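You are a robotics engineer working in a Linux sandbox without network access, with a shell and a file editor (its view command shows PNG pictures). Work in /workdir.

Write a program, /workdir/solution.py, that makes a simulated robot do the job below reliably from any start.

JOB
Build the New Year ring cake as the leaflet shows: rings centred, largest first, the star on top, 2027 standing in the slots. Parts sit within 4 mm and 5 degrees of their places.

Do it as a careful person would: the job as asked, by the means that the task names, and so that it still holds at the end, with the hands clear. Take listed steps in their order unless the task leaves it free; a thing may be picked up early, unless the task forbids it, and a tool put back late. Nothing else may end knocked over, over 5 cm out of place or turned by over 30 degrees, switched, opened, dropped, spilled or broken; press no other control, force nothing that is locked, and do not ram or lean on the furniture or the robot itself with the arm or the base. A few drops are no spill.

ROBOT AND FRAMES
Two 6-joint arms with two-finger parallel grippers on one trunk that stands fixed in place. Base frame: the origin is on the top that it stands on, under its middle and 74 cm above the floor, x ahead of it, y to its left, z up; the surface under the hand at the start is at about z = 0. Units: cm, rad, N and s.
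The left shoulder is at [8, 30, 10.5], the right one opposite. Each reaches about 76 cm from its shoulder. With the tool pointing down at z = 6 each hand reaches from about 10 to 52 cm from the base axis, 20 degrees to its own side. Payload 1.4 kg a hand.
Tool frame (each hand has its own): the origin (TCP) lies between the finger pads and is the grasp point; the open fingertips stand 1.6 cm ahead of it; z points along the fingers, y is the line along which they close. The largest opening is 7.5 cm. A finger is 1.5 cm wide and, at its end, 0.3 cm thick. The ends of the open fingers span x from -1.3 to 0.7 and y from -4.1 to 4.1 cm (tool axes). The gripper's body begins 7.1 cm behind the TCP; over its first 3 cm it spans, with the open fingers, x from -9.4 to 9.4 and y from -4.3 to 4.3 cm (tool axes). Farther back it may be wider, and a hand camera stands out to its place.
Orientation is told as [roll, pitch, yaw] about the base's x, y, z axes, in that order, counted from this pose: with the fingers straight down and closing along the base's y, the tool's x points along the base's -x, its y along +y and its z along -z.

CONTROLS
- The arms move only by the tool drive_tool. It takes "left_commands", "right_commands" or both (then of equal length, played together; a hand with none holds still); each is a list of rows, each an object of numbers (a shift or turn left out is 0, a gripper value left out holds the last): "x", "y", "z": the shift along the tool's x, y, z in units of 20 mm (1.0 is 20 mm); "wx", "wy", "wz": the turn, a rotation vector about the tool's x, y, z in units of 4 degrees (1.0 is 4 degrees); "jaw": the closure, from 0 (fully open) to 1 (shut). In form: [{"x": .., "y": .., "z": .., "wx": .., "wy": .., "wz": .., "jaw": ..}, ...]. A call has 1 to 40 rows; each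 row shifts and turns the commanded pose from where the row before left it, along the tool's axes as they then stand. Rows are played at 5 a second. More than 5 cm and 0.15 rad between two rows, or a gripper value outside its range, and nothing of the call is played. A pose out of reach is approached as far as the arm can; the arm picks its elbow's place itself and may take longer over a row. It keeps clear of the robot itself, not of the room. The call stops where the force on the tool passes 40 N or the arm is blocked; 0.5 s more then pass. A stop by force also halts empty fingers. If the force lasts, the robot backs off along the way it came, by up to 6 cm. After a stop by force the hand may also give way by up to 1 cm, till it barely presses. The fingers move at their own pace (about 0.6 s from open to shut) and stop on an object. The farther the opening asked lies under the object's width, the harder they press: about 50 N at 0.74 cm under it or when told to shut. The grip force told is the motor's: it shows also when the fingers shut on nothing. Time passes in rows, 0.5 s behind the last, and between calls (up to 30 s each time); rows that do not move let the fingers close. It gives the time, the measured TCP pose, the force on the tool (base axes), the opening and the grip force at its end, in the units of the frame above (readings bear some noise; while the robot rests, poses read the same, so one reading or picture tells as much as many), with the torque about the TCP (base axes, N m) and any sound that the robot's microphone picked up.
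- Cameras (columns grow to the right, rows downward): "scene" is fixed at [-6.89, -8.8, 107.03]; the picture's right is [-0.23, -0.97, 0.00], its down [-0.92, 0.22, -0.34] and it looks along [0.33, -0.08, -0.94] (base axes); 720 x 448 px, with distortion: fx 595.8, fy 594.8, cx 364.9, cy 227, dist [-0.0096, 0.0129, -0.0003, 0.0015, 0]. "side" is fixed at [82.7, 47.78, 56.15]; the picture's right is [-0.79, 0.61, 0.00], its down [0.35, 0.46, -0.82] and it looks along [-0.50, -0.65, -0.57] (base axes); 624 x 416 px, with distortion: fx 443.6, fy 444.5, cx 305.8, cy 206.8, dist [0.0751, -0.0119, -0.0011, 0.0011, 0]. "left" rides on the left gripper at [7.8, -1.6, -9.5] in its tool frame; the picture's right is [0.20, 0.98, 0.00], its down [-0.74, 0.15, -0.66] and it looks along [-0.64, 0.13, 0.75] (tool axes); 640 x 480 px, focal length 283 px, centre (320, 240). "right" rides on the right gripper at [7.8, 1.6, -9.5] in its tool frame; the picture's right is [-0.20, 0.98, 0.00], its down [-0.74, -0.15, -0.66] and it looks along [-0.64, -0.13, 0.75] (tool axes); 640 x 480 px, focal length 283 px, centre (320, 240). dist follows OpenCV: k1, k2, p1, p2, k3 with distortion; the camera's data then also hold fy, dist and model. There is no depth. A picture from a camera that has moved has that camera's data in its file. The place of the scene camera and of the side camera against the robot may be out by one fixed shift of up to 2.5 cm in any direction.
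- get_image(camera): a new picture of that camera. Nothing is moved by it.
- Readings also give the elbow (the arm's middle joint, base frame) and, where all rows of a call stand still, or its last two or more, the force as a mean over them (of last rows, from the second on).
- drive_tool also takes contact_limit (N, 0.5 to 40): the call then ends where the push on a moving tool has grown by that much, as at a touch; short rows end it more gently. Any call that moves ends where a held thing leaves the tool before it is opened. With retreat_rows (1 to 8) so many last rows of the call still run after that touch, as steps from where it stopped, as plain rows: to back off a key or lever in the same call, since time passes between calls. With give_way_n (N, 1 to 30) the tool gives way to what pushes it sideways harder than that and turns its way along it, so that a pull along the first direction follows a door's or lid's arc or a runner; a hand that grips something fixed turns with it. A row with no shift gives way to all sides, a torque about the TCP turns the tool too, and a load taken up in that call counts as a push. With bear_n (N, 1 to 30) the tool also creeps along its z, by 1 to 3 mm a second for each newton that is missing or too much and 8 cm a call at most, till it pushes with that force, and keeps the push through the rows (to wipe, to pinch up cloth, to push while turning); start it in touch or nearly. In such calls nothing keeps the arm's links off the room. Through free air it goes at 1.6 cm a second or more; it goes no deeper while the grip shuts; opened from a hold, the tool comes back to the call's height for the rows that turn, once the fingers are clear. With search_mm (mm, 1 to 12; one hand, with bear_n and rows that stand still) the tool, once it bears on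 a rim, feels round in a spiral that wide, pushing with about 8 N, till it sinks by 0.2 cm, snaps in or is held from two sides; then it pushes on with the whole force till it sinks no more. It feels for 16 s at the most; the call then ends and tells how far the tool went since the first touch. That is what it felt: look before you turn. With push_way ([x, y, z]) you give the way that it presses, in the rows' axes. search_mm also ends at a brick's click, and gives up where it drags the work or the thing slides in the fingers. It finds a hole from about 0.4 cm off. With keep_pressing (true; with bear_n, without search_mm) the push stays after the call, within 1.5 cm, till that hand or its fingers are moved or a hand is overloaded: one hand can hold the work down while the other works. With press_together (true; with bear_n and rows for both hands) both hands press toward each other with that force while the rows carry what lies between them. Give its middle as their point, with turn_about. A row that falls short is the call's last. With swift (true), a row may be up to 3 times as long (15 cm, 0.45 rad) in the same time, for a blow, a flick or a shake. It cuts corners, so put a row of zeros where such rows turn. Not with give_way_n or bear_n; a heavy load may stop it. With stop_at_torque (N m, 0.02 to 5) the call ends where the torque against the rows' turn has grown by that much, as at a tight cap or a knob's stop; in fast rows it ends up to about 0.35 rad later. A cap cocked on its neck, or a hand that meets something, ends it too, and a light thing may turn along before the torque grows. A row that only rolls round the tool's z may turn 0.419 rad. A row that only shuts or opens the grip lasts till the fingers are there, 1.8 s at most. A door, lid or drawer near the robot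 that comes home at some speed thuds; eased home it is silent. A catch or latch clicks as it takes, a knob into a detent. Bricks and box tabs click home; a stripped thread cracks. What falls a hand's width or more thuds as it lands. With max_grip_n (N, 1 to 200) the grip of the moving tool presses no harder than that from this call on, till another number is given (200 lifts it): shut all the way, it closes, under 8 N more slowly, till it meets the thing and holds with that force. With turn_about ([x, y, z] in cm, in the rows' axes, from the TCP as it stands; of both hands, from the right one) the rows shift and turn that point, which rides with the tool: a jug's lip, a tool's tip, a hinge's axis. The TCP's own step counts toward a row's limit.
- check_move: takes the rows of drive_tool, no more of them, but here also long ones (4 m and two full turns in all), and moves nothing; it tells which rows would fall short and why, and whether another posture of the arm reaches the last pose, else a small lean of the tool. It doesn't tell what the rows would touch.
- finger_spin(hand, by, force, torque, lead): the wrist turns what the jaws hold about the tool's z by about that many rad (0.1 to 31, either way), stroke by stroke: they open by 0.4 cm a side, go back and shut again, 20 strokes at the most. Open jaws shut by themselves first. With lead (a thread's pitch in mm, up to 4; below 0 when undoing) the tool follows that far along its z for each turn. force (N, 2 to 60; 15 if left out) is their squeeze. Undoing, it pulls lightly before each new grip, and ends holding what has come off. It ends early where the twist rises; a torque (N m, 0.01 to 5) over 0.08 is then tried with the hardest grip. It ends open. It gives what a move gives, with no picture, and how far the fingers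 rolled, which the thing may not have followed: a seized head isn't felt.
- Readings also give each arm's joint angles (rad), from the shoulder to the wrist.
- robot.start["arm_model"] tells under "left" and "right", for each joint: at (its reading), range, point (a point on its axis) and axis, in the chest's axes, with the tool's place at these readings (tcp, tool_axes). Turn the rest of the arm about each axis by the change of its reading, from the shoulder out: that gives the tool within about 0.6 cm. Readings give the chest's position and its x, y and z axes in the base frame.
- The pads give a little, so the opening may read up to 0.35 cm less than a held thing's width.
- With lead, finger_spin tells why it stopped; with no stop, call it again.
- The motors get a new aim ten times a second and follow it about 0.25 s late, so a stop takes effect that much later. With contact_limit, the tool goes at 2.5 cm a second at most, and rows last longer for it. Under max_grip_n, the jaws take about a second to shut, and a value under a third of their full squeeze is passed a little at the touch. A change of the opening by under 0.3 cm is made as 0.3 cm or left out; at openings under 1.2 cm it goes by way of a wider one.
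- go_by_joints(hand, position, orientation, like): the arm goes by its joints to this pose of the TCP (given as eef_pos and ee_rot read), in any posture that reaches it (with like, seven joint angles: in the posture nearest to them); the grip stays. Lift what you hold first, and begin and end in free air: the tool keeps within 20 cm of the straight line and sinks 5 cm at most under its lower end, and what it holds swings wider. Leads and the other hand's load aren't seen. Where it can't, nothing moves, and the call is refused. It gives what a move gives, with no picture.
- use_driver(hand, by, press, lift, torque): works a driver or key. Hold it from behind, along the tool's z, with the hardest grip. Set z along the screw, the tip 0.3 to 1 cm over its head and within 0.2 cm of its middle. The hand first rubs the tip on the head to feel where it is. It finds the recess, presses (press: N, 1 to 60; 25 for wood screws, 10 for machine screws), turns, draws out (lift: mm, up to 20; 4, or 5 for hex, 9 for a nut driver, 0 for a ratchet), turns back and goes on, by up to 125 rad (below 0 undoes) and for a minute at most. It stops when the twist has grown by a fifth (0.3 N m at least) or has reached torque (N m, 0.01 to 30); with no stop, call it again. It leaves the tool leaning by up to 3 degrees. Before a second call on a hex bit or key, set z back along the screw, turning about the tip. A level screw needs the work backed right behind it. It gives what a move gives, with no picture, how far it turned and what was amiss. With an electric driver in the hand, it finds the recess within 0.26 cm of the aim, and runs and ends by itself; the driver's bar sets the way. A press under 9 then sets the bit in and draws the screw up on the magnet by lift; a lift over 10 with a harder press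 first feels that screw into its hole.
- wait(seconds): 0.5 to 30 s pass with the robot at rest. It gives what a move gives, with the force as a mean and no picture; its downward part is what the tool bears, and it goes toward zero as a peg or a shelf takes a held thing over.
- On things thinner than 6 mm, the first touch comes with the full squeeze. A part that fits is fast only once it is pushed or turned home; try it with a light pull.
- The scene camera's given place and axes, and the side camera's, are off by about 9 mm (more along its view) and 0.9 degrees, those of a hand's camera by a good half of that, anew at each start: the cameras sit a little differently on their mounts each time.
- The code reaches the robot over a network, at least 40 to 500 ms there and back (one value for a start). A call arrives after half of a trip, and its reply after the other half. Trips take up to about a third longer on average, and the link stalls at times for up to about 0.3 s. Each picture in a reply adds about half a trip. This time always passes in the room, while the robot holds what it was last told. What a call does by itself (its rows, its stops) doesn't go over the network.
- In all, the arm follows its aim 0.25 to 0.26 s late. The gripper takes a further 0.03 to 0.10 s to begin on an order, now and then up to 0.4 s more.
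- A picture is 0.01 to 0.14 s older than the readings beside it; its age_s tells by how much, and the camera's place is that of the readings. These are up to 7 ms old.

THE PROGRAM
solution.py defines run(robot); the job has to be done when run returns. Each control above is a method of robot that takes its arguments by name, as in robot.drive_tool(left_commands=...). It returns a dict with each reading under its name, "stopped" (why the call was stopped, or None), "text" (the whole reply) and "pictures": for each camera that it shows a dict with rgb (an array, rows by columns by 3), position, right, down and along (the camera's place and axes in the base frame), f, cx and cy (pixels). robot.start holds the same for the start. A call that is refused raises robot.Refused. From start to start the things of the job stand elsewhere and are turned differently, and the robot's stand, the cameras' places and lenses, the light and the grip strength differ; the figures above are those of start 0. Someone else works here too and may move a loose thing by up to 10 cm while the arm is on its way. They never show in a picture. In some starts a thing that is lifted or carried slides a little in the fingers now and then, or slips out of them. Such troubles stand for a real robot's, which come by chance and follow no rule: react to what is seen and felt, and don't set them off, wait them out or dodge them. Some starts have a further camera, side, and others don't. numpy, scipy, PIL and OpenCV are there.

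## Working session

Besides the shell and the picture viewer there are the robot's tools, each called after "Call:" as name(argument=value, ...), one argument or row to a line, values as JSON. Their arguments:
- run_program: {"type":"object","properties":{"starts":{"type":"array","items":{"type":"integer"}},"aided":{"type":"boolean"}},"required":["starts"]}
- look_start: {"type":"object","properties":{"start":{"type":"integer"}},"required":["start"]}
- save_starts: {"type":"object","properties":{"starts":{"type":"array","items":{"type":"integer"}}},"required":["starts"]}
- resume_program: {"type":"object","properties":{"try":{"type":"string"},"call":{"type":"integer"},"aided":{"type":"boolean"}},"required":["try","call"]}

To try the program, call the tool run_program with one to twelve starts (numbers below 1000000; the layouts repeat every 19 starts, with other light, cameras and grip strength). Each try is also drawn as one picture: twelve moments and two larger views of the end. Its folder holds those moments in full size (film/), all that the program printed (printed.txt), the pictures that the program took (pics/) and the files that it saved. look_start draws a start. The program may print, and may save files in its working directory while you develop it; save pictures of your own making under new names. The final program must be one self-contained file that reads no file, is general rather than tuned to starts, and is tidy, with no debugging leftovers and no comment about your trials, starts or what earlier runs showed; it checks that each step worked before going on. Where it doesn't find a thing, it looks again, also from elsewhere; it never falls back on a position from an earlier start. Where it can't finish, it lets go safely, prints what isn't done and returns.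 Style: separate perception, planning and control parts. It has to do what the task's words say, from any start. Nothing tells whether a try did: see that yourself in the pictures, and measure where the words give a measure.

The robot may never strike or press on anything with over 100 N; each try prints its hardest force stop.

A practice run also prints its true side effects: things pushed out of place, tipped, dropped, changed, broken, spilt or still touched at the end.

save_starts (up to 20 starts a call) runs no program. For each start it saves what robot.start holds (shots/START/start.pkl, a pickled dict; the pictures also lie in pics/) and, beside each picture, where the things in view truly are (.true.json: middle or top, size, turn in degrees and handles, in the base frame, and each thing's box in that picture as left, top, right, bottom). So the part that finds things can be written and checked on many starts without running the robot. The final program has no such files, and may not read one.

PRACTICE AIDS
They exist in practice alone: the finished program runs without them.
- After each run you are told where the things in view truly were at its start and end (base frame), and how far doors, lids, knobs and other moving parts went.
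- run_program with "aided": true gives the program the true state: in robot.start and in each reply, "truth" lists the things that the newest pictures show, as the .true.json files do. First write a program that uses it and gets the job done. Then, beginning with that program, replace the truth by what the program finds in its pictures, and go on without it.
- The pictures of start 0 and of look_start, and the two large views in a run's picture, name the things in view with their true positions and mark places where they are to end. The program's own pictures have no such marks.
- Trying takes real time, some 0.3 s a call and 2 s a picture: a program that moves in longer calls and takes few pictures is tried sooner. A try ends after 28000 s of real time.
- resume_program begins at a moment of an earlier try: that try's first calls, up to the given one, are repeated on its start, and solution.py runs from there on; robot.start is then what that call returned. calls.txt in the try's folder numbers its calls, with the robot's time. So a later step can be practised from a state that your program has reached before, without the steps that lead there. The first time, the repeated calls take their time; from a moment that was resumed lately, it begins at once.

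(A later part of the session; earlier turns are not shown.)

View /workdir/v/a.png

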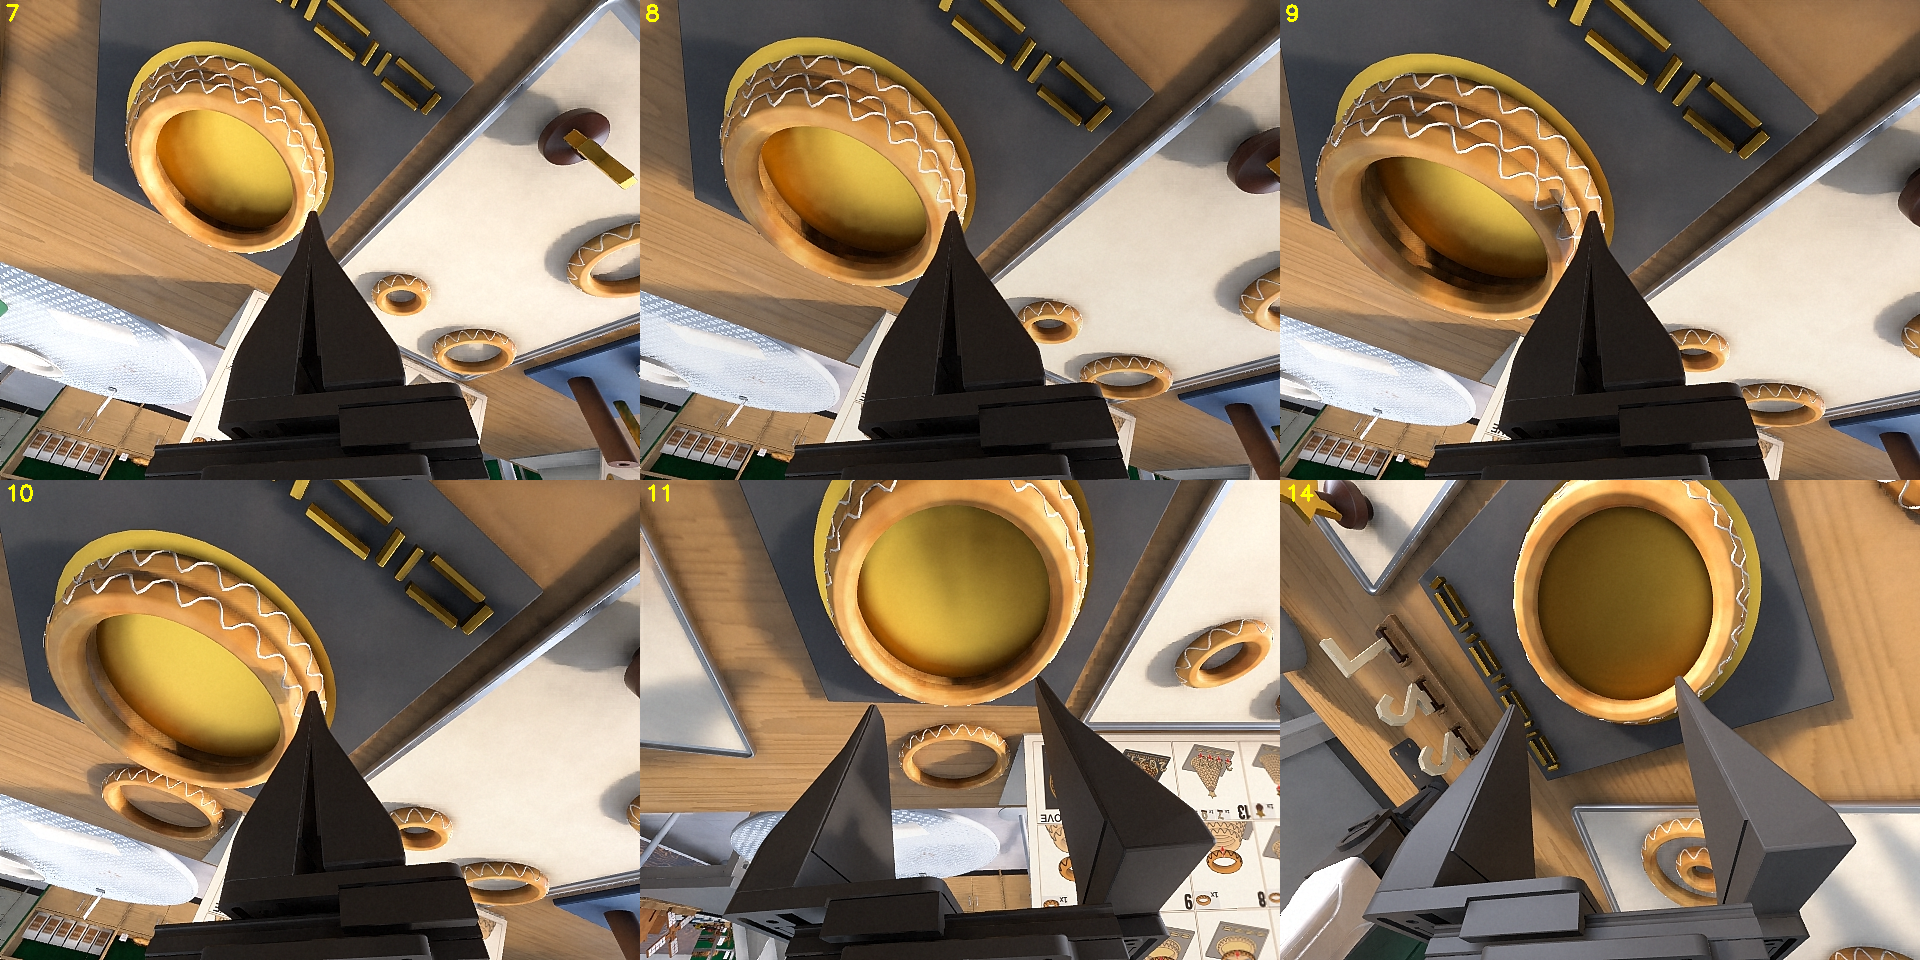

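```bash
cd /workdir; wc -l src/*; cat src/30_parts.py src/60_plan.py
```

```text
   133 src/10_geometry.py
   178 src/20_arm_model.py
   274 src/30_parts.py
   331 src/40_view.py
   133 src/42_board.py
    96 src/44_ring.py
   134 src/46_solid.py
   282 src/48_parts_seen.py
   500 src/60_plan.py
   204 src/70_arm.py
   397 src/75_handling.py
   300 src/80_builder.py
  2962 total
# ======================================================================================
# Models: the cake
# ======================================================================================

BOARD_HALF = (12.5, 11.0)
BOARD_TOP = 1.0
DISC_RADIUS = 8.7
DISC_AHEAD = 2.5
DISC_TOP = 1.2
SLOT_AHEAD = -10.25
SLOT_SIDEWAYS = (7.52, 2.51, -2.51, -7.52)
SLOT_FLOOR = 1.2
RAIL_TOP = 1.9
TRAY_TOP = 0.4
RACK_FLOOR = 0.8
RING_COUNT = 10
RING_WALL = 1.5
RING_HEIGHT = 1.4
RING_STEP = 0.6
LEVEL_LEVER = 3.8
PEG_LENGTH = 1.0
YEAR = "2027"


def headings(count, *poses):
    """The poses, each turned to so many directions."""
    turns = turn("z", np.linspace(-np.pi, np.pi, count, endpoint=False))
    return np.concatenate([turns @ pose for pose in poses])


def on_a_ring(pose):
    return pose[2, 3] > DISC_TOP + RING_HEIGHT / 2 and tilt_of(pose) < 0.2


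@dataclass
class Grip:
    """A way to hold a part. The fingers close level on the pinch, along its y.

    play lists the angles by which they may tip the part as they close.
    """

    pinch: np.ndarray
    width: float
    opening: float
    below: float
    pitches: np.ndarray
    cost: float = 0.0
    play: tuple = (0.0,)

    @property
    def flat(self):
        """Whether the pads lie on the two faces of a plate."""
        return self.width < 1.0

    def widened(self, tip):
        """The grip, open enough to pass over a part that it will tip by this angle."""
        return replace(self, opening=self.opening + 2 * abs(np.sin(tip)) * self.pinch[2, 3])

    @cached_property
    def poses(self):
        """Tool poses in the part's frame whose fingers end so far below the pinch."""
        corners = np.array([FINGER[name] for name in ("knee", "nail", "tip", "heel", "back")])
        poses = []
        for leaning in turn("y", self.pitches) @ FINGERS_DOWN:
            x, _, z = apply(leaning, corners).T
            lowest = z.argmin()
            edges = [np.interp(z[lowest] + self.below, z[side], x[side])
                     for side in (np.s_[lowest::-1], np.s_[lowest:])]
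            poses.append(shift(-np.mean(edges), 0, -z[lowest] - self.below) @ leaning)
        return np.concatenate([self.pinch @ turn("z", yaw) @ poses for yaw in (0.0, np.pi)])


class Part:
    """A part of the cake. Its frame lies under its middle, with z up and x away from its face.

    level_stances lists the ways in which it may stand, stances those in which it may be found
    after a fall, symmetries the turns that leave it as it is, and sides those of them from
    which it may be taken.
    """

    symmetries = np.eye(4)[None]
    lift = 2.5
    squeeze = 12.0
    squash = 1.0
    swing = 0.0
    aim = 0.3
    shallowest = 0.3

    def __init__(self, name):
        self.name = name
        self.pose = None
        self.home = None
        self.sides = self.symmetries
        self.lost = True
        self.failed_picks = []
        self.moves = 0
        self.nudges = 0
        self.searches = 0

    @property
    def lying(self):
        return tilt_of(self.pose) > 0.6

    @property
    def roll(self):
        """Which side of the part is up as it lies, as a turn from its face."""
        return np.arctan2(self.pose[2, 1], -self.pose[2, 0])

    def usable_grips(self):
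        return [self.lying_grip()] if self.lying else self.grips

    def grip_from_above(self, point, across, width, below):
        """A grip at this point of the part as it lies, closing along the given line."""
        pinch = shift(*point)
        ahead = unit(np.cross(across, self.pose[2, :3]))
        pinch[:3, :3] = np.transpose([ahead, across, np.cross(ahead, across)])
        return Grip(pinch, width, width + 1.5, below, span(0.8, 0.05))

    def body(self, pose):
        """Spheres (x, y, z, radius) that enclose the part."""
        return np.c_[apply(pose, self.spheres[:, :3]), self.spheres[:, 3]]

    def distance(self, pose, other):
        """How unlike two poses of the part are: in cm, with a turn counted by its reach."""
        steps = to_step(inverse(pose @ self.symmetries) @ other)
        return (length(apply(pose, self.centre) - apply(other, self.centre))
                + self.radius * length(steps[:, 3:]).min())

    def gap(self, pose, other):
        """How far the part, at this pose, would be from the other, as seen from above."""
        apart = self.body(pose)[:, None] - other.body(other.pose) * (1, 1, 1, -1)
        return (length(apart[..., :2]) - apart[..., 3]).min()

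    def clashes(self, pose, other):
        """Whether the part, at this pose, would be in the same space as the other."""
        apart = length(self.body(pose)[:, None, :3] - other.body(other.pose)[:, :3])
        return (apart.min(1) < 1.0).mean() > 0.3

    def columns(self, pose):
        """Upright columns (x, y, radius, top) that enclose the part."""
        return [(x, y, radius, z + radius) for x, y, z, radius in self.body(pose)]

    def offset(self, board):
        """How far the part is from its place: sideways, upward and by its turn."""
        steps = to_step(inverse(self.goal(board) @ self.symmetries) @ self.pose)
        aside = length(apply(self.pose, self.centre) - apply(self.goal(board), self.centre)
                       - steps[0, 2] * UP)
        return aside, abs(steps[0, 2]), length(steps[:, 3:]).min()


class Ring(Part):
    """A soft ring. It bears so little squeeze that a large one, held by its wall, would sag
    out of the fingers; so that is swung up about its far side and carried hanging.

    The wall is made of straight lengths, and bears the squeeze best where two of them meet.
    Where it is tightly curved it is frail, and is not taken again without good need.
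    """

    symmetries = headings(24, np.eye(4))
    level_stances = np.eye(4)[None]
    centre = RING_HEIGHT / 2 * UP
    squash = 0.88
    aim = 0.27
    lying = False

    def __init__(self, level):
        self.level = level
        self.radius = 8.0 - RING_STEP * level
        super().__init__(f"the {2 * self.radius:.1f} cm ring")
        self.middle = self.radius - RING_WALL / 2
        self.waves = 26 - 2 * level
        by_wall = 2 * self.radius > FULL_OPENING - 1.0
        self.lever = self.middle if by_wall else 0.0
        self.sides = headings(16 if level < 6 else 12, np.eye(4)) if by_wall else self.symmetries
        self.swing = min(np.arccos(LEVEL_LEVER ** 2 / max(self.lever, LEVEL_LEVER) ** 2), 1.15)
        self.squeeze = 5.0 if self.swing else 3.5
        if by_wall and not self.swing:
            self.squeeze, self.aim, self.shallowest = 3.0, 0.31, 0.42
        crest = circle(int(6 * self.middle)) * self.middle + self.centre
        self.spheres = np.c_[crest, np.full(len(crest), 0.8)]
        self.stances = np.concatenate([self.level_stances] + [
            headings(int(5 + 4.5 * rise), shift(z=rise) @ turn("x", np.arcsin(rise / self.radius)))
            for rise in self.radius * np.sin([0.2, 0.4, 0.6, 0.8, 1.0])])
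        width, opening = (RING_WALL, 2.92) if by_wall else (2 * self.radius, FULL_OPENING)
        self.grips, self.shallow_grips = (
            [Grip(shift(0, -self.lever, 0.6), width, opening, below, np.arange(-0.7, 0.25, 0.1))]
            for below in (0.45, 0.25))

    def goal(self, board):
        return board @ shift(DISC_AHEAD, 0, DISC_TOP + self.level * RING_HEIGHT)

    def usable_grips(self):
        return self.shallow_grips if on_a_ring(self.pose) else self.grips

    def far_side(self, squash):
        return (self.middle + self.lever) * squash - self.lever

    def swung(self, poses, shares, squash=squash):
        """The poses, swung by these shares of the way to where the ring hangs."""
        pivot = shift(0, self.far_side(squash) + 0.4, 0.15)
        left = np.maximum(self.swing + np.arcsin(poses[..., 2, 1]), 0)
        return poses @ pivot @ turn("x", -left * shares) @ inverse(pivot)

    def columns(self, pose):
        x, y, z = origin(pose)
        return [(x, y, self.radius, z + RING_HEIGHT + self.radius * np.sin(tilt_of(pose)))]

    def offset(self, board):
        return *super().offset(board)[:2], tilt_of(self.pose)


class Star(Part):
    symmetries = headings(2, np.eye(4))
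    bed = shift(z=1.4) @ turn("y", 1.75) @ shift(z=-3.0)
    level_stances = headings(20, np.eye(4))
    stances = headings(20, np.eye(4), *bed @ turn("z", np.arange(4) * np.pi / 4))
    spheres = np.array([(0, 0, 0.9, 0.9), (0, 0, 1.7, 1.5), (0, 0, 4.6, 2.3)])
    centre = 3.4 * UP
    radius = 2.3
    seat_depth = PEG_LENGTH
    grips = [Grip(shift(z=5.3), 4.3, 6.4, 1.0, np.arange(-1.0, 0.65, 0.1)),
             Grip(upright(0, 0, 4.7, np.pi / 2), 0.7, 3.0, 1.1, np.arange(-0.8, 0.65, 0.1), 1.0)]

    def __init__(self):
        super().__init__("the star")

    def laid_down(self):
        """The star as it would lie on a level surface, with the same side up as now."""
        return self.bed @ turn("z", self.roll)

    def lying_grip(self):
        return self.grip_from_above(2.0 * UP, unit(np.cross(UP, self.pose[2, :3])), 3.4, 0.6)

    def goal(self, board):
        return board @ shift(DISC_AHEAD, 0, DISC_TOP + RING_COUNT * RING_HEIGHT - PEG_LENGTH)


class Figure(Part):
    spheres = np.array([(0, y, z, 0.7) for y in (-1.2, 0, 1.2) for z in (0.7, 3.0, 5.3)])
    bed = shift(z=0.4) @ turn("y", np.pi / 2) @ shift(z=-2.9)
    level_stances = headings(24, np.eye(4))
    stances = headings(24, np.eye(4), *[
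        shift(z=height) @ turn(axis, sign * tilt) @ shift(z=-2.9) for sign in (-1, 1)
        for axis, tilt, height in (("y", 0.45, 2.7), ("y", 0.9, 1.9), ("y", 1.25, 1.0),
                                   ("y", 1.57, 0.6), ("y", 1.9, 1.0), ("x", 1.65, 2.2))])
    centre = 2.9 * UP
    radius = 1.8
    lift = 1.7
    seat_depth = RAIL_TOP - SLOT_FLOOR
    # For each digit: the height of its widest place, the middle of that and the width.
    WIDEST = {"0": (3.8, 0.0, 3.3), "2": (4.35, 0.06, 3.15), "7": (5.4, 0.0, 3.38)}

    def __init__(self, digit, slot):
        super().__init__(f"a figure {digit}")
        self.digit = digit
        self.slot = slot
        height, middle, width = self.WIDEST[digit]
        pitches = np.arange(-0.8, 0.65, 0.1)
        self.grips = [Grip(upright(0, 0, 5.35, np.pi / 2), 0.8, 2.6, 0.95, pitches,
                           play=(0.0, 0.1, -0.1, 0.2, -0.2, 0.3, -0.3, 0.42, -0.42)),
                      Grip(shift(0, middle, height), width, width + 1.3, 0.9, pitches, 1.5)]

    def laid_down(self):
        quarters = round(self.roll / (np.pi / 2))
        return shift(z=1.3 * (quarters % 2)) @ self.bed @ turn("z", quarters * np.pi / 2)

    def lying_grip(self):
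        height, middle, width = self.WIDEST[self.digit]
        if abs(np.tan(self.roll)) < 1:
            return self.grip_from_above((0, middle, height), np.eye(3)[1], width, 0.5)
        return self.grip_from_above((0, np.sign(self.roll) * 1.2, height), np.eye(3)[0], 0.8, 0.9)

    def goal(self, board):
        return board @ shift(SLOT_AHEAD, SLOT_SIDEWAYS[self.slot], SLOT_FLOOR)
# ======================================================================================
# Planning
# ======================================================================================

CLUTTER_TOP = 2.0
RIM_TOP = 1.5
RIM_BELT = (1.4, 4.6)
UNSEEN_PARTS_TOP = 7.5
NEIGHBOURS_TOP = 14.0
POLE = (0.0, 0.0, 5.0, 200.0)
PARKED_ARM_RADIUS = 7.0
HOME_GROUND = np.array([(-15, 65, 0), (-15, -65, 0), (30, 45, 0), (30, -45, 0)])
REGRASP_COST = 8.0
NUDGE = 1.0
PUSH_HEIGHT = 0.3
STANDOFF = 0.5


def region_around(point_lists):
    return ConvexHull(np.vstack(point_lists)[:, :2]).equations


def outside(region, points):
    return (points[..., :2] @ region[:, :2].T + region[:, 2]).max(-1)


def hand_spheres(side, opening):
    """Spheres (x, y, z, radius) in the tool frame that enclose the hand but for its tips."""
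    half = opening / 2
    finger = [(0.0, half + 0.3, -1.0, 0.7), (-2.3, half, -1.2, 0.5), (-4.7, half, -3.8, 0.5),
              (0.0, half + 1.0, -3.5, 0.9), (0.0, half + 1.8, -5.8, 1.0),
              (-6.4, half + 0.3, -4.9, 0.6), (-8.0, half + 1.0, -6.2, 1.2)]
    fingers = [(x, sign * y, z, radius) for x, y, z, radius in finger for sign in (-1, 1)]
    body = [(x, y, -7.2, 1.7) for x in (-7.8, -4.4, -1.0) for y in (-3.3, 0.0, 3.3)]
    camera = [(*apply(nominal_mount(side), (x, 0, -1.1)), 1.8) for x in (-1.1, 1.1)]
    wrist = [(3.5, 0, -10.5, 1.7), (-4.4, 0, -12.0, 4.0), (-4.4, 0, -17.0, 4.5)]
    return np.array(fingers + body + camera + wrist)


@dataclass
class Surroundings:
    """What the hand keeps clear of: upright columns (x, y, radius, top), the low clutter
    outside the patch where the job's things stand, and the tall clutter outside the reserve.
    The fingertips, which reach in between the parts, keep clear of their spheres, and of
    the belt round each tray's rings in which its rim runs."""

    columns: np.ndarray
    spheres: np.ndarray
    floor: float
    patch: np.ndarray
    reserve: np.ndarray
    trays: list

    def clearance(self, centres, radii):
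        x, y, radius, top = self.columns.T
        aside = np.hypot(centres[..., :1] - x, centres[..., 1:2] - y) - radius
        above = centres[..., 2:] - top
        apart = np.where((aside > 0) & (above > 0), np.hypot(aside, above), np.maximum(aside, above))
        floor = self.floor + np.minimum(1.2 * radii, CLUTTER_TOP)
        return (np.minimum(apart.min(-1), centres[..., 2] - floor) - radii).min(-1)

    def sunk(self, spheres):
        """How far these spheres have to rise till they are over all that is beside them."""
        x, y, radius, top = self.columns.T
        beside = np.hypot(spheres[:, :1] - x, spheres[:, 1:2] - y) < radius + spheres[:, 3:]
        return np.where(beside, top - spheres[:, 2:3] + spheres[:, 3:], 0).max()

    def fingertip_clearance(self, tools, opening):
        tips = apply(tools, [(0.0, sign * (opening / 2 + 0.15), 1.3) for sign in (-1, 1)])
        near = self.spheres[length(self.spheres[:, :3] - tips.reshape(-1, 3).mean(0)) < 14]
        apart = length(tips[..., None, :] - near[:, :3]) - near[:, 3] - 0.45
        clearance = apart.min(-1, initial=np.inf)
        for tray in self.trays:
            out = outside(tray, tips)
            rim = np.max([RIM_BELT[0] - out, out - RIM_BELT[1], tips[..., 2] - RIM_TOP], 0)
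            clearance = np.minimum(clearance, rim)
        return clearance.min(-1)

    def overhang(self, centres, radii):
        """How far the hand stands out into space where unknown things may be."""
        height = centres[..., 2]
        near, far = (outside(region, centres) + radii - 0.2 * height
                     for region in (self.patch, self.reserve))
< truncated lines 372-499 >
...T)[:, None] @ headings(12, stance)).reshape(-1, 4, 4)
        if part.home is not None and tilt_of(stance) < 0.2:
            if all(part.gap(part.home, other) > 0.2 for other in self.others(part)):
                stops = np.concatenate([stops, part.home @ part.sides])
        return stops


def room_for(arm, joints, room, opening, load=None):
    """The clearance of the arm in these postures, and its overhang."""
    frames = [arm.calibration.base() @ frame for frame in link_frames(np.nan_to_num(joints))]
    spheres = hand_spheres(arm.side, opening)
    if load is not None:
        spheres = np.vstack([spheres, load])
    forearm = np.stack([origin(frames[3]), (origin(frames[2]) + origin(frames[3])) / 2], -2)
    centres = np.concatenate([apply(frames[6], spheres[:, :3]), forearm], -2)
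    radii = np.r_[spheres[:, 3], 5.0, 4.0]
    beside = length(centres[..., :2] - origin(arm.foot)[:2] * (1, -1)) - PARKED_ARM_RADIUS - radii
    return (np.minimum(room.clearance(centres, radii), beside.min(-1)),
            room.overhang(centres, radii))


def own_clearance(arm, joints):
    return self_clearance(arm.calibration.readings(np.nan_to_num(joints))) - 0.4


def posture_cost(arm, tools, room, opening):
    """How awkward it is for the arm to hold these tool poses; infinite where it cannot."""
    joints = arm.solve(tools)
    margin = joint_margin(arm.calibration.readings(joints))
    cost = np.full(margin.shape, np.inf)
    usable = margin > 0.02
    joints, margin = joints[usable], margin[usable]
    clearance, overhang = room_for(arm, joints, room, opening)
    own = own_clearance(arm, joints)
    spare_reach = (UPPER_ARM + FOREARM) * (1 - np.cos((joints[:, 2] - FOREARM_CRANK) / 2))
    cost[usable] = (4 * np.maximum(0.25 - margin, 0) + 0.15 * joints[:, 5] ** 2
                    + np.maximum(2.5 - spare_reach, 0) ** 2
                    + 0.5 * (joints[:, 4] - np.pi / 2) ** 2
                    + np.maximum(2.0 - clearance, 0) ** 2 / 2 + 10 * np.maximum(0.5 - clearance, 0)
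                    + np.maximum(1.0 - own, 0)
                    + np.maximum(overhang - 1.0, 0) / 2
                    + np.where((clearance < -0.3) | (own < 0) | (overhang > 7.0), np.inf, 0))
    return cost


def lifted(tools, height):
    return shift(z=height) @ tools


def standing_back(arm, tool, room, opening):
    """A pose behind a lifted tool pose, for a wider view, as far as the arm has room."""
    back, up = grid(np.arange(0.0, 5.1, 1.0), (0.0, 1.0, 2.0))
    tools = shift(z=up) @ tool @ shift(z=-back)
    return tools[(posture_cost(arm, tools, room, opening) - 0.5 * back + 0.1 * up).argmin()]


def handling_cost(arm, part, poses, grip, room, grasps=None):
    """For each way to hold the part and each pose of it, the cost to take it or set it down."""
    grasps = (grip.poses if grasps is None else grasps)[:, None]
    tools = poses @ grasps
    stages = [(tools, grip.opening), (tools, grip.width), (lifted(tools, part.lift), grip.opening)]
    if part.swing:
        stages += [(lifted(part.swung(poses, share) @ grasps, height), grip.width)
                   for share, height in ((0.5, 0.0), (1.0, part.lift))]
    cost = np.max([posture_cost(arm, stage, room, opening) for stage, opening in stages], 0)
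    return cost + 4 * tilt_of(tools @ FINGERS_DOWN) ** 2


@dataclass
class Transfer:
    """How an arm moves a part: as if turned by stance, with the tool at grasp, to the goal."""

    arm: "Arm"
    grip: Grip
    grasp: np.ndarray
    stance: np.ndarray
    goal: np.ndarray
    cost: float


def taking_cost(arm, part, starts, grip, room):
    """As handling_cost, with the room for the fingertips and the picks that failed before."""
    picks = starts @ grip.poses[:, None]
    cost = (handling_cost(arm, part, starts, grip, room)
            + 20 * np.maximum(0.3 - room.fingertip_clearance(picks, grip.opening), 0))
    for failed in part.failed_picks:
        cost += 2.5 * np.exp(-(extent(to_step(inverse(failed) @ picks)) / 6) ** 2)
    return cost


def plan_transfer(arms, part, goals, room, extra=0.0):
    """The cheapest way to bring the part to one of the goals, each with its extra cost."""
    def wrist_rolls(poses):
        return np.nan_to_num(arm.solve(poses @ grip.poses[:, None]))[..., 5]

    plans = []
    nearby = (length(origin(goals) - origin(part.pose)) < NUDGE) * isinstance(part, Ring)
    for arm, grip in itertools.product(arms, part.usable_grips()):
        put = handling_cost(arm, part, goals, grip, room) + extra + grip.cost + arm.handicap
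        for tip in grip.play:
            if any(plan.cost < put.min() + 4 * abs(tip) for plan in plans):
                continue
            stances, wide = part.sides @ turn("y", tip), grip.widened(tip)
            starts = part.pose @ stances
            take = (taking_cost(arm, part, starts, wide, room) + 4 * abs(tip)
                    + 8 * np.maximum(tilt_of(starts) - tilt_of(part.pose), 0))
            turning = ((0.05 + 50 * nearby) * wrap(yaw_of(starts)[:, None] - yaw_of(goals)) ** 2
                       + part.swing * (wrist_rolls(starts)[..., None]
                                       - wrist_rolls(goals)[:, None]) ** 2)
            cost = take[..., None] + put[:, None] + turning
            grasp, start, goal = np.unravel_index(cost.argmin(), cost.shape)
            plans.append(Transfer(arm, wide, grip.poses[grasp], stances[start], goals[goal],
                                  cost.min()))
    return min(plans, key=lambda plan: plan.cost)


def plan_move(arms, table, part, aside=False):
    """The next transfer: to the goal, or to a stop from which other grasps lead there.

    A part that has fallen over may first have to be laid where there is room to stand it up.
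    """
    room, goal = table.room(part), part.goal(table.board)
    goals = goal @ part.symmetries
    barred = np.inf if aside else 0.0
    direct = plan_transfer(arms, part, goals, room, barred)
    if direct.cost < REGRASP_COST:
        return direct
    stages = [(table.stops(part), part.grips)]
    if part.lying and isinstance(part, Star) and not aside:
        stages.append((goal @ headings(24, np.eye(4)), part.grips))
    if part.lying:
        stages.append((table.stops(part, part.laid_down()), part.usable_grips()))
    count, extra = len(goals), np.zeros(len(goals))
    for stops, grips in [stage for stage in stages if len(stage[0])]:
        onward = np.min([(handling_cost(arm, part, stops, grip, room) + grip.cost + arm.handicap
                          + (handling_cost(arm, part, goals, grip, room) + extra).min(1)[:, None])
                         .min(0) for arm, grip in itertools.product(arms, grips)], 0)
        goals = np.concatenate([goals, stops])
        extra = np.r_[extra, np.minimum(onward, 60.0) + REGRASP_COST]
    extra[:count] = barred
    return plan_transfer(arms, part, goals, room, extra)


def plan_push(arms, table, ring):
    """The cheapest way to set the shut fingertips beside a stacked ring, on the side to which
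    it lies off. They touch it low on its wall, and the fingers keep clear of what is above."""
    goal, room = ring.goal(table.board), table.room(ring)
    outward = unit((origin(ring.pose) - origin(goal)) * (1, 1, 0))
    yaw, pitch, roll = grid(span(3.0, 0.25), np.arange(-0.6, 0.35, 0.15), span(0.45, 0.15))
    tools = turn("z", yaw) @ turn("y", pitch) @ turn("x", roll) @ FINGERS_DOWN
    edges = apply(tools, shut_fingers())
    heights = edges[..., 2] - edges[..., 2].min(1, keepdims=True) + PUSH_HEIGHT
    touching = np.arange(len(tools)), np.where(heights < 0.8, edges @ outward, np.inf).argmin(1)
    tools[:, :3, 3] = (origin(ring.pose) + (ring.radius + STANDOFF) * outward
                       + heights[touching][:, None] * UP - edges[touching])
    gaps = (edges - edges[touching][:, None]) @ outward + RING_STEP / RING_HEIGHT * (heights - 0.8)
    beside = (heights > 1.3) & (heights < (len(table.above(ring)) + 1.3) * RING_HEIGHT)
    extra = (20 * np.maximum(0.25 - np.where(beside, gaps, np.inf).min(1), 0)
             + 20 * np.maximum(-room.fingertip_clearance(tools, 0.0), 0)
             + 4 * tilt_of(tools @ FINGERS_DOWN) ** 2 + 3 * (tools[:, :3, 0] @ outward) ** 2)
    plans = []
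    for arm in arms:
        cost = extra + arm.handicap + np.max(
            [posture_cost(arm, lifted(tools, up), room, 0.0) for up in (0.0, ring.lift)], 0)
        plans.append(Transfer(arm, Grip(np.eye(4), 0.0, 0.0, 0.0, ()),
                              inverse(ring.pose) @ tools[cost.argmin()], np.eye(4), goal, cost.min()))
    return min(plans, key=lambda plan: plan.cost)


def plan_figures(arms, table):
    """The figures, each with a slot for its digit, in the order that is easiest to place."""
    def goal(figure, slot):
        return shift(*apply(table.board, (0, SLOT_SIDEWAYS[slot] - SLOT_SIDEWAYS[figure.slot], 0))
                     - origin(table.board)) @ figure.goal(table.board)

    @cache
    def cost(figure, slot, done):
        room = table.room(figure, {other: goal(other, place) for other, place in done})
        return min(plan_transfer(arms, figure, goal(figure, slot)[None], room).cost, 25.0)

    sharings = [list(zip(table.figures, slots)) for slots in itertools.permutations(range(4))
                if all(YEAR[slot] == figure.digit for figure, slot in zip(table.figures, slots))]
    orders = [order for pairs in sharings for order in itertools.permutations(pairs)]
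    return min(orders, key=lambda order: sum(cost(*pair, frozenset(order[:index]))
                                             for index, pair in enumerate(order)))


def plan_view(arm, target, eyes, room, front=None):
    """The cost and the posture for a clear, slanting view of the target, unlike those from
    the given eyes; from the direction front, if that is given."""
    tools = aiming(arm, target, *grid((19.0, 23.0, 28.0, 34.0), span(3.0, 0.25),
                                      np.arange(-0.6, 0.65, 0.15), span(0.6, 0.3)))
    rays = origin(tools @ arm.calibration.mount()) - target
    sight = room.clearance(target + rays[:, None] * np.linspace(0.35, 0.9, 6)[:, None], 0.0)
    ways = unit(rays)
    askew = np.arccos(ways[:, 2]) - 0.55 if front is None else length(ways - unit(front))
    cost = (posture_cost(arm, tools, room, FULL_OPENING) + 3 * arm.handicap + 15 * askew ** 2
            + 0.15 * length(rays) + 2 * np.maximum(2.0 - sight, 0)
            + sum(8 * np.exp(-(length(ways - unit(eye - target)) / 0.5) ** 2) for eye in eyes))
    joints = arm.solve(tools)
    usable = np.isfinite(cost)
    cost[usable] += 3 * np.maximum(4.0 - room_for(arm, joints[usable], room, FULL_OPENING)[0], 0)
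    return cost.min(), joints[cost.argmin()]


def peaks(spots, scores, count):
    """The best few spots that lie well apart."""
    for _ in range(count):
        best = spots[scores.argmax()]
        scores = np.where(length(spots - best) < 8.0, -np.inf, scores)
        yield best


def raised(arm, joints, height):
    """A posture with the tool at this height, leaning out and drawn in only as needed."""
    tool = forward(joints)
    if tool[2, 3] >= height:
        return joints
    lean, inward = grid(np.arange(0, 0.9, 0.1), np.arange(-6.0, 22.0, 2.0))
    plane = upright(tool[0, 3], tool[1, 3], tool[2, 3], joints[0])
    postures = backward(plane @ shift(-inward, 0, height - tool[2, 3]) @ turn("y", -lean)
                        @ inverse(plane) @ tool)
    cost = np.where(joint_margin(postures) > 0.06, 20 * lean + np.abs(inward), np.inf)
    return postures[cost.argmin()] if np.isfinite(cost.min()) else joints


def plan_route(arm, goal, room, opening, load=None):
    """The corners of a short joint-space route that keeps well clear of everything.

    Routes over the top are tried first; the best is varied at random while it is too close.
    """
    def rate(vias):
        corners = np.insert(vias, (0, 2), (start, goal), axis=1)
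        joints = np.linspace(corners[:, :-1], corners[:, 1:], 16, axis=2).reshape(len(vias), -1, 6)
        steps = length(np.diff(origin(forward(joints)), axis=1, prepend=0.0))
        way = np.cumsum(steps, 1) - steps[:, :1]
        clearance, overhang = room_for(arm, joints, room, opening, load)
        wanted = np.minimum(clearance[:, :1] + 0.3 * way,
                            clearance[:, -1:] + 0.3 * (way[:, -1:] - way))
        lack = (np.minimum(wanted, 3.5) - clearance).max(1)
        allowed = max(overhang[0, 0], overhang[0, -1], 1.0)
        return lack, (way[:, -1] + 5 * length(np.diff(corners, axis=1)).sum(1) + 60 * lack
                      + 100 * np.maximum(-own_clearance(arm, joints).min(1), 0)
                      + 1000 * np.maximum(0.04 - joint_margin(vias).min(1), 0)
                      + 10 * np.maximum(overhang.max(1) - allowed, 0))

    start, random = arm.joints, np.random.default_rng(0)
    vias = [np.linspace(start, goal, 4)[1:3]]
    for height in range(8, 37, 4):
        first, second = raised(arm, start, height), raised(arm, goal, height)
        vias += [(first, (first + goal) / 2), ((start + second) / 2, second), (first, second)]
    vias = np.array(vias)
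    for spread in (0.4, 0.3, 0.2, 0.2, 0.1, 0.0):
        lack, cost = rate(vias)
        best = vias[np.argsort(cost)[:4]]
        if lack[cost.argmin()] < 0.8:
            break
        vias = np.concatenate([best, np.repeat(best, 25, 0) + random.normal(0, spread, (100, 2, 6))])
    if lack[cost.argmin()] > 2.5:
        raise Trouble(f"there is no way through for the {arm.side} arm")
    return [*best[0], goal]


def aiming(arm, target, distance, yaw, pitch, roll=0.0, pixel=(0.0, -100.0)):
    """Tool poses whose camera has the target at this distance and offset from its centre."""
    tools = turn("z", yaw) @ turn("y", pitch) @ turn("x", roll) @ FINGERS_DOWN
    mount = arm.calibration.mount()
    ray = mount[:3, :3] @ unit(np.array([*pixel, 283.0]))
    offset = origin(mount) + np.multiply.outer(distance, ray)
    tools[..., :3, 3] = target - (tools[..., :3, :3] @ offset[..., None])[..., 0]
    return tools


def plan_calibration(arm, board, room, count):
    """Postures, as unlike as may be, that all have the board in view from a safe height."""
    tools = aiming(arm, origin(board), *grid((23.0, 28.0, 34.0, 40.0), span(2.4, 0.4),
                                             (-0.7, -0.45, -0.2, 0.05), (-0.3, 0.0, 0.3)))
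    joints = arm.solve(tools)
    joints = joints[(joint_margin(joints) > 0.1) & (np.abs(joints[:, 5]) < 1.7)]
    clearance, overhang = room_for(arm, joints, room, FULL_OPENING)
    joints = joints[(clearance > 4.0) & (overhang < 0.0) & (own_clearance(arm, joints) > 2.0)]
    if len(joints) < count:
        return list(joints)
    scaled = joints * (1.0, 1.5, 1.5, 1.5, 1.5, 0.7)
    chosen = [length(scaled - np.median(scaled, 0)).argmin()]
    while len(chosen) < count:
        chosen.append(length(scaled[:, None] - scaled[chosen]).min(1).argmax())
    return sorted(joints[chosen], key=lambda posture: posture[5])
```

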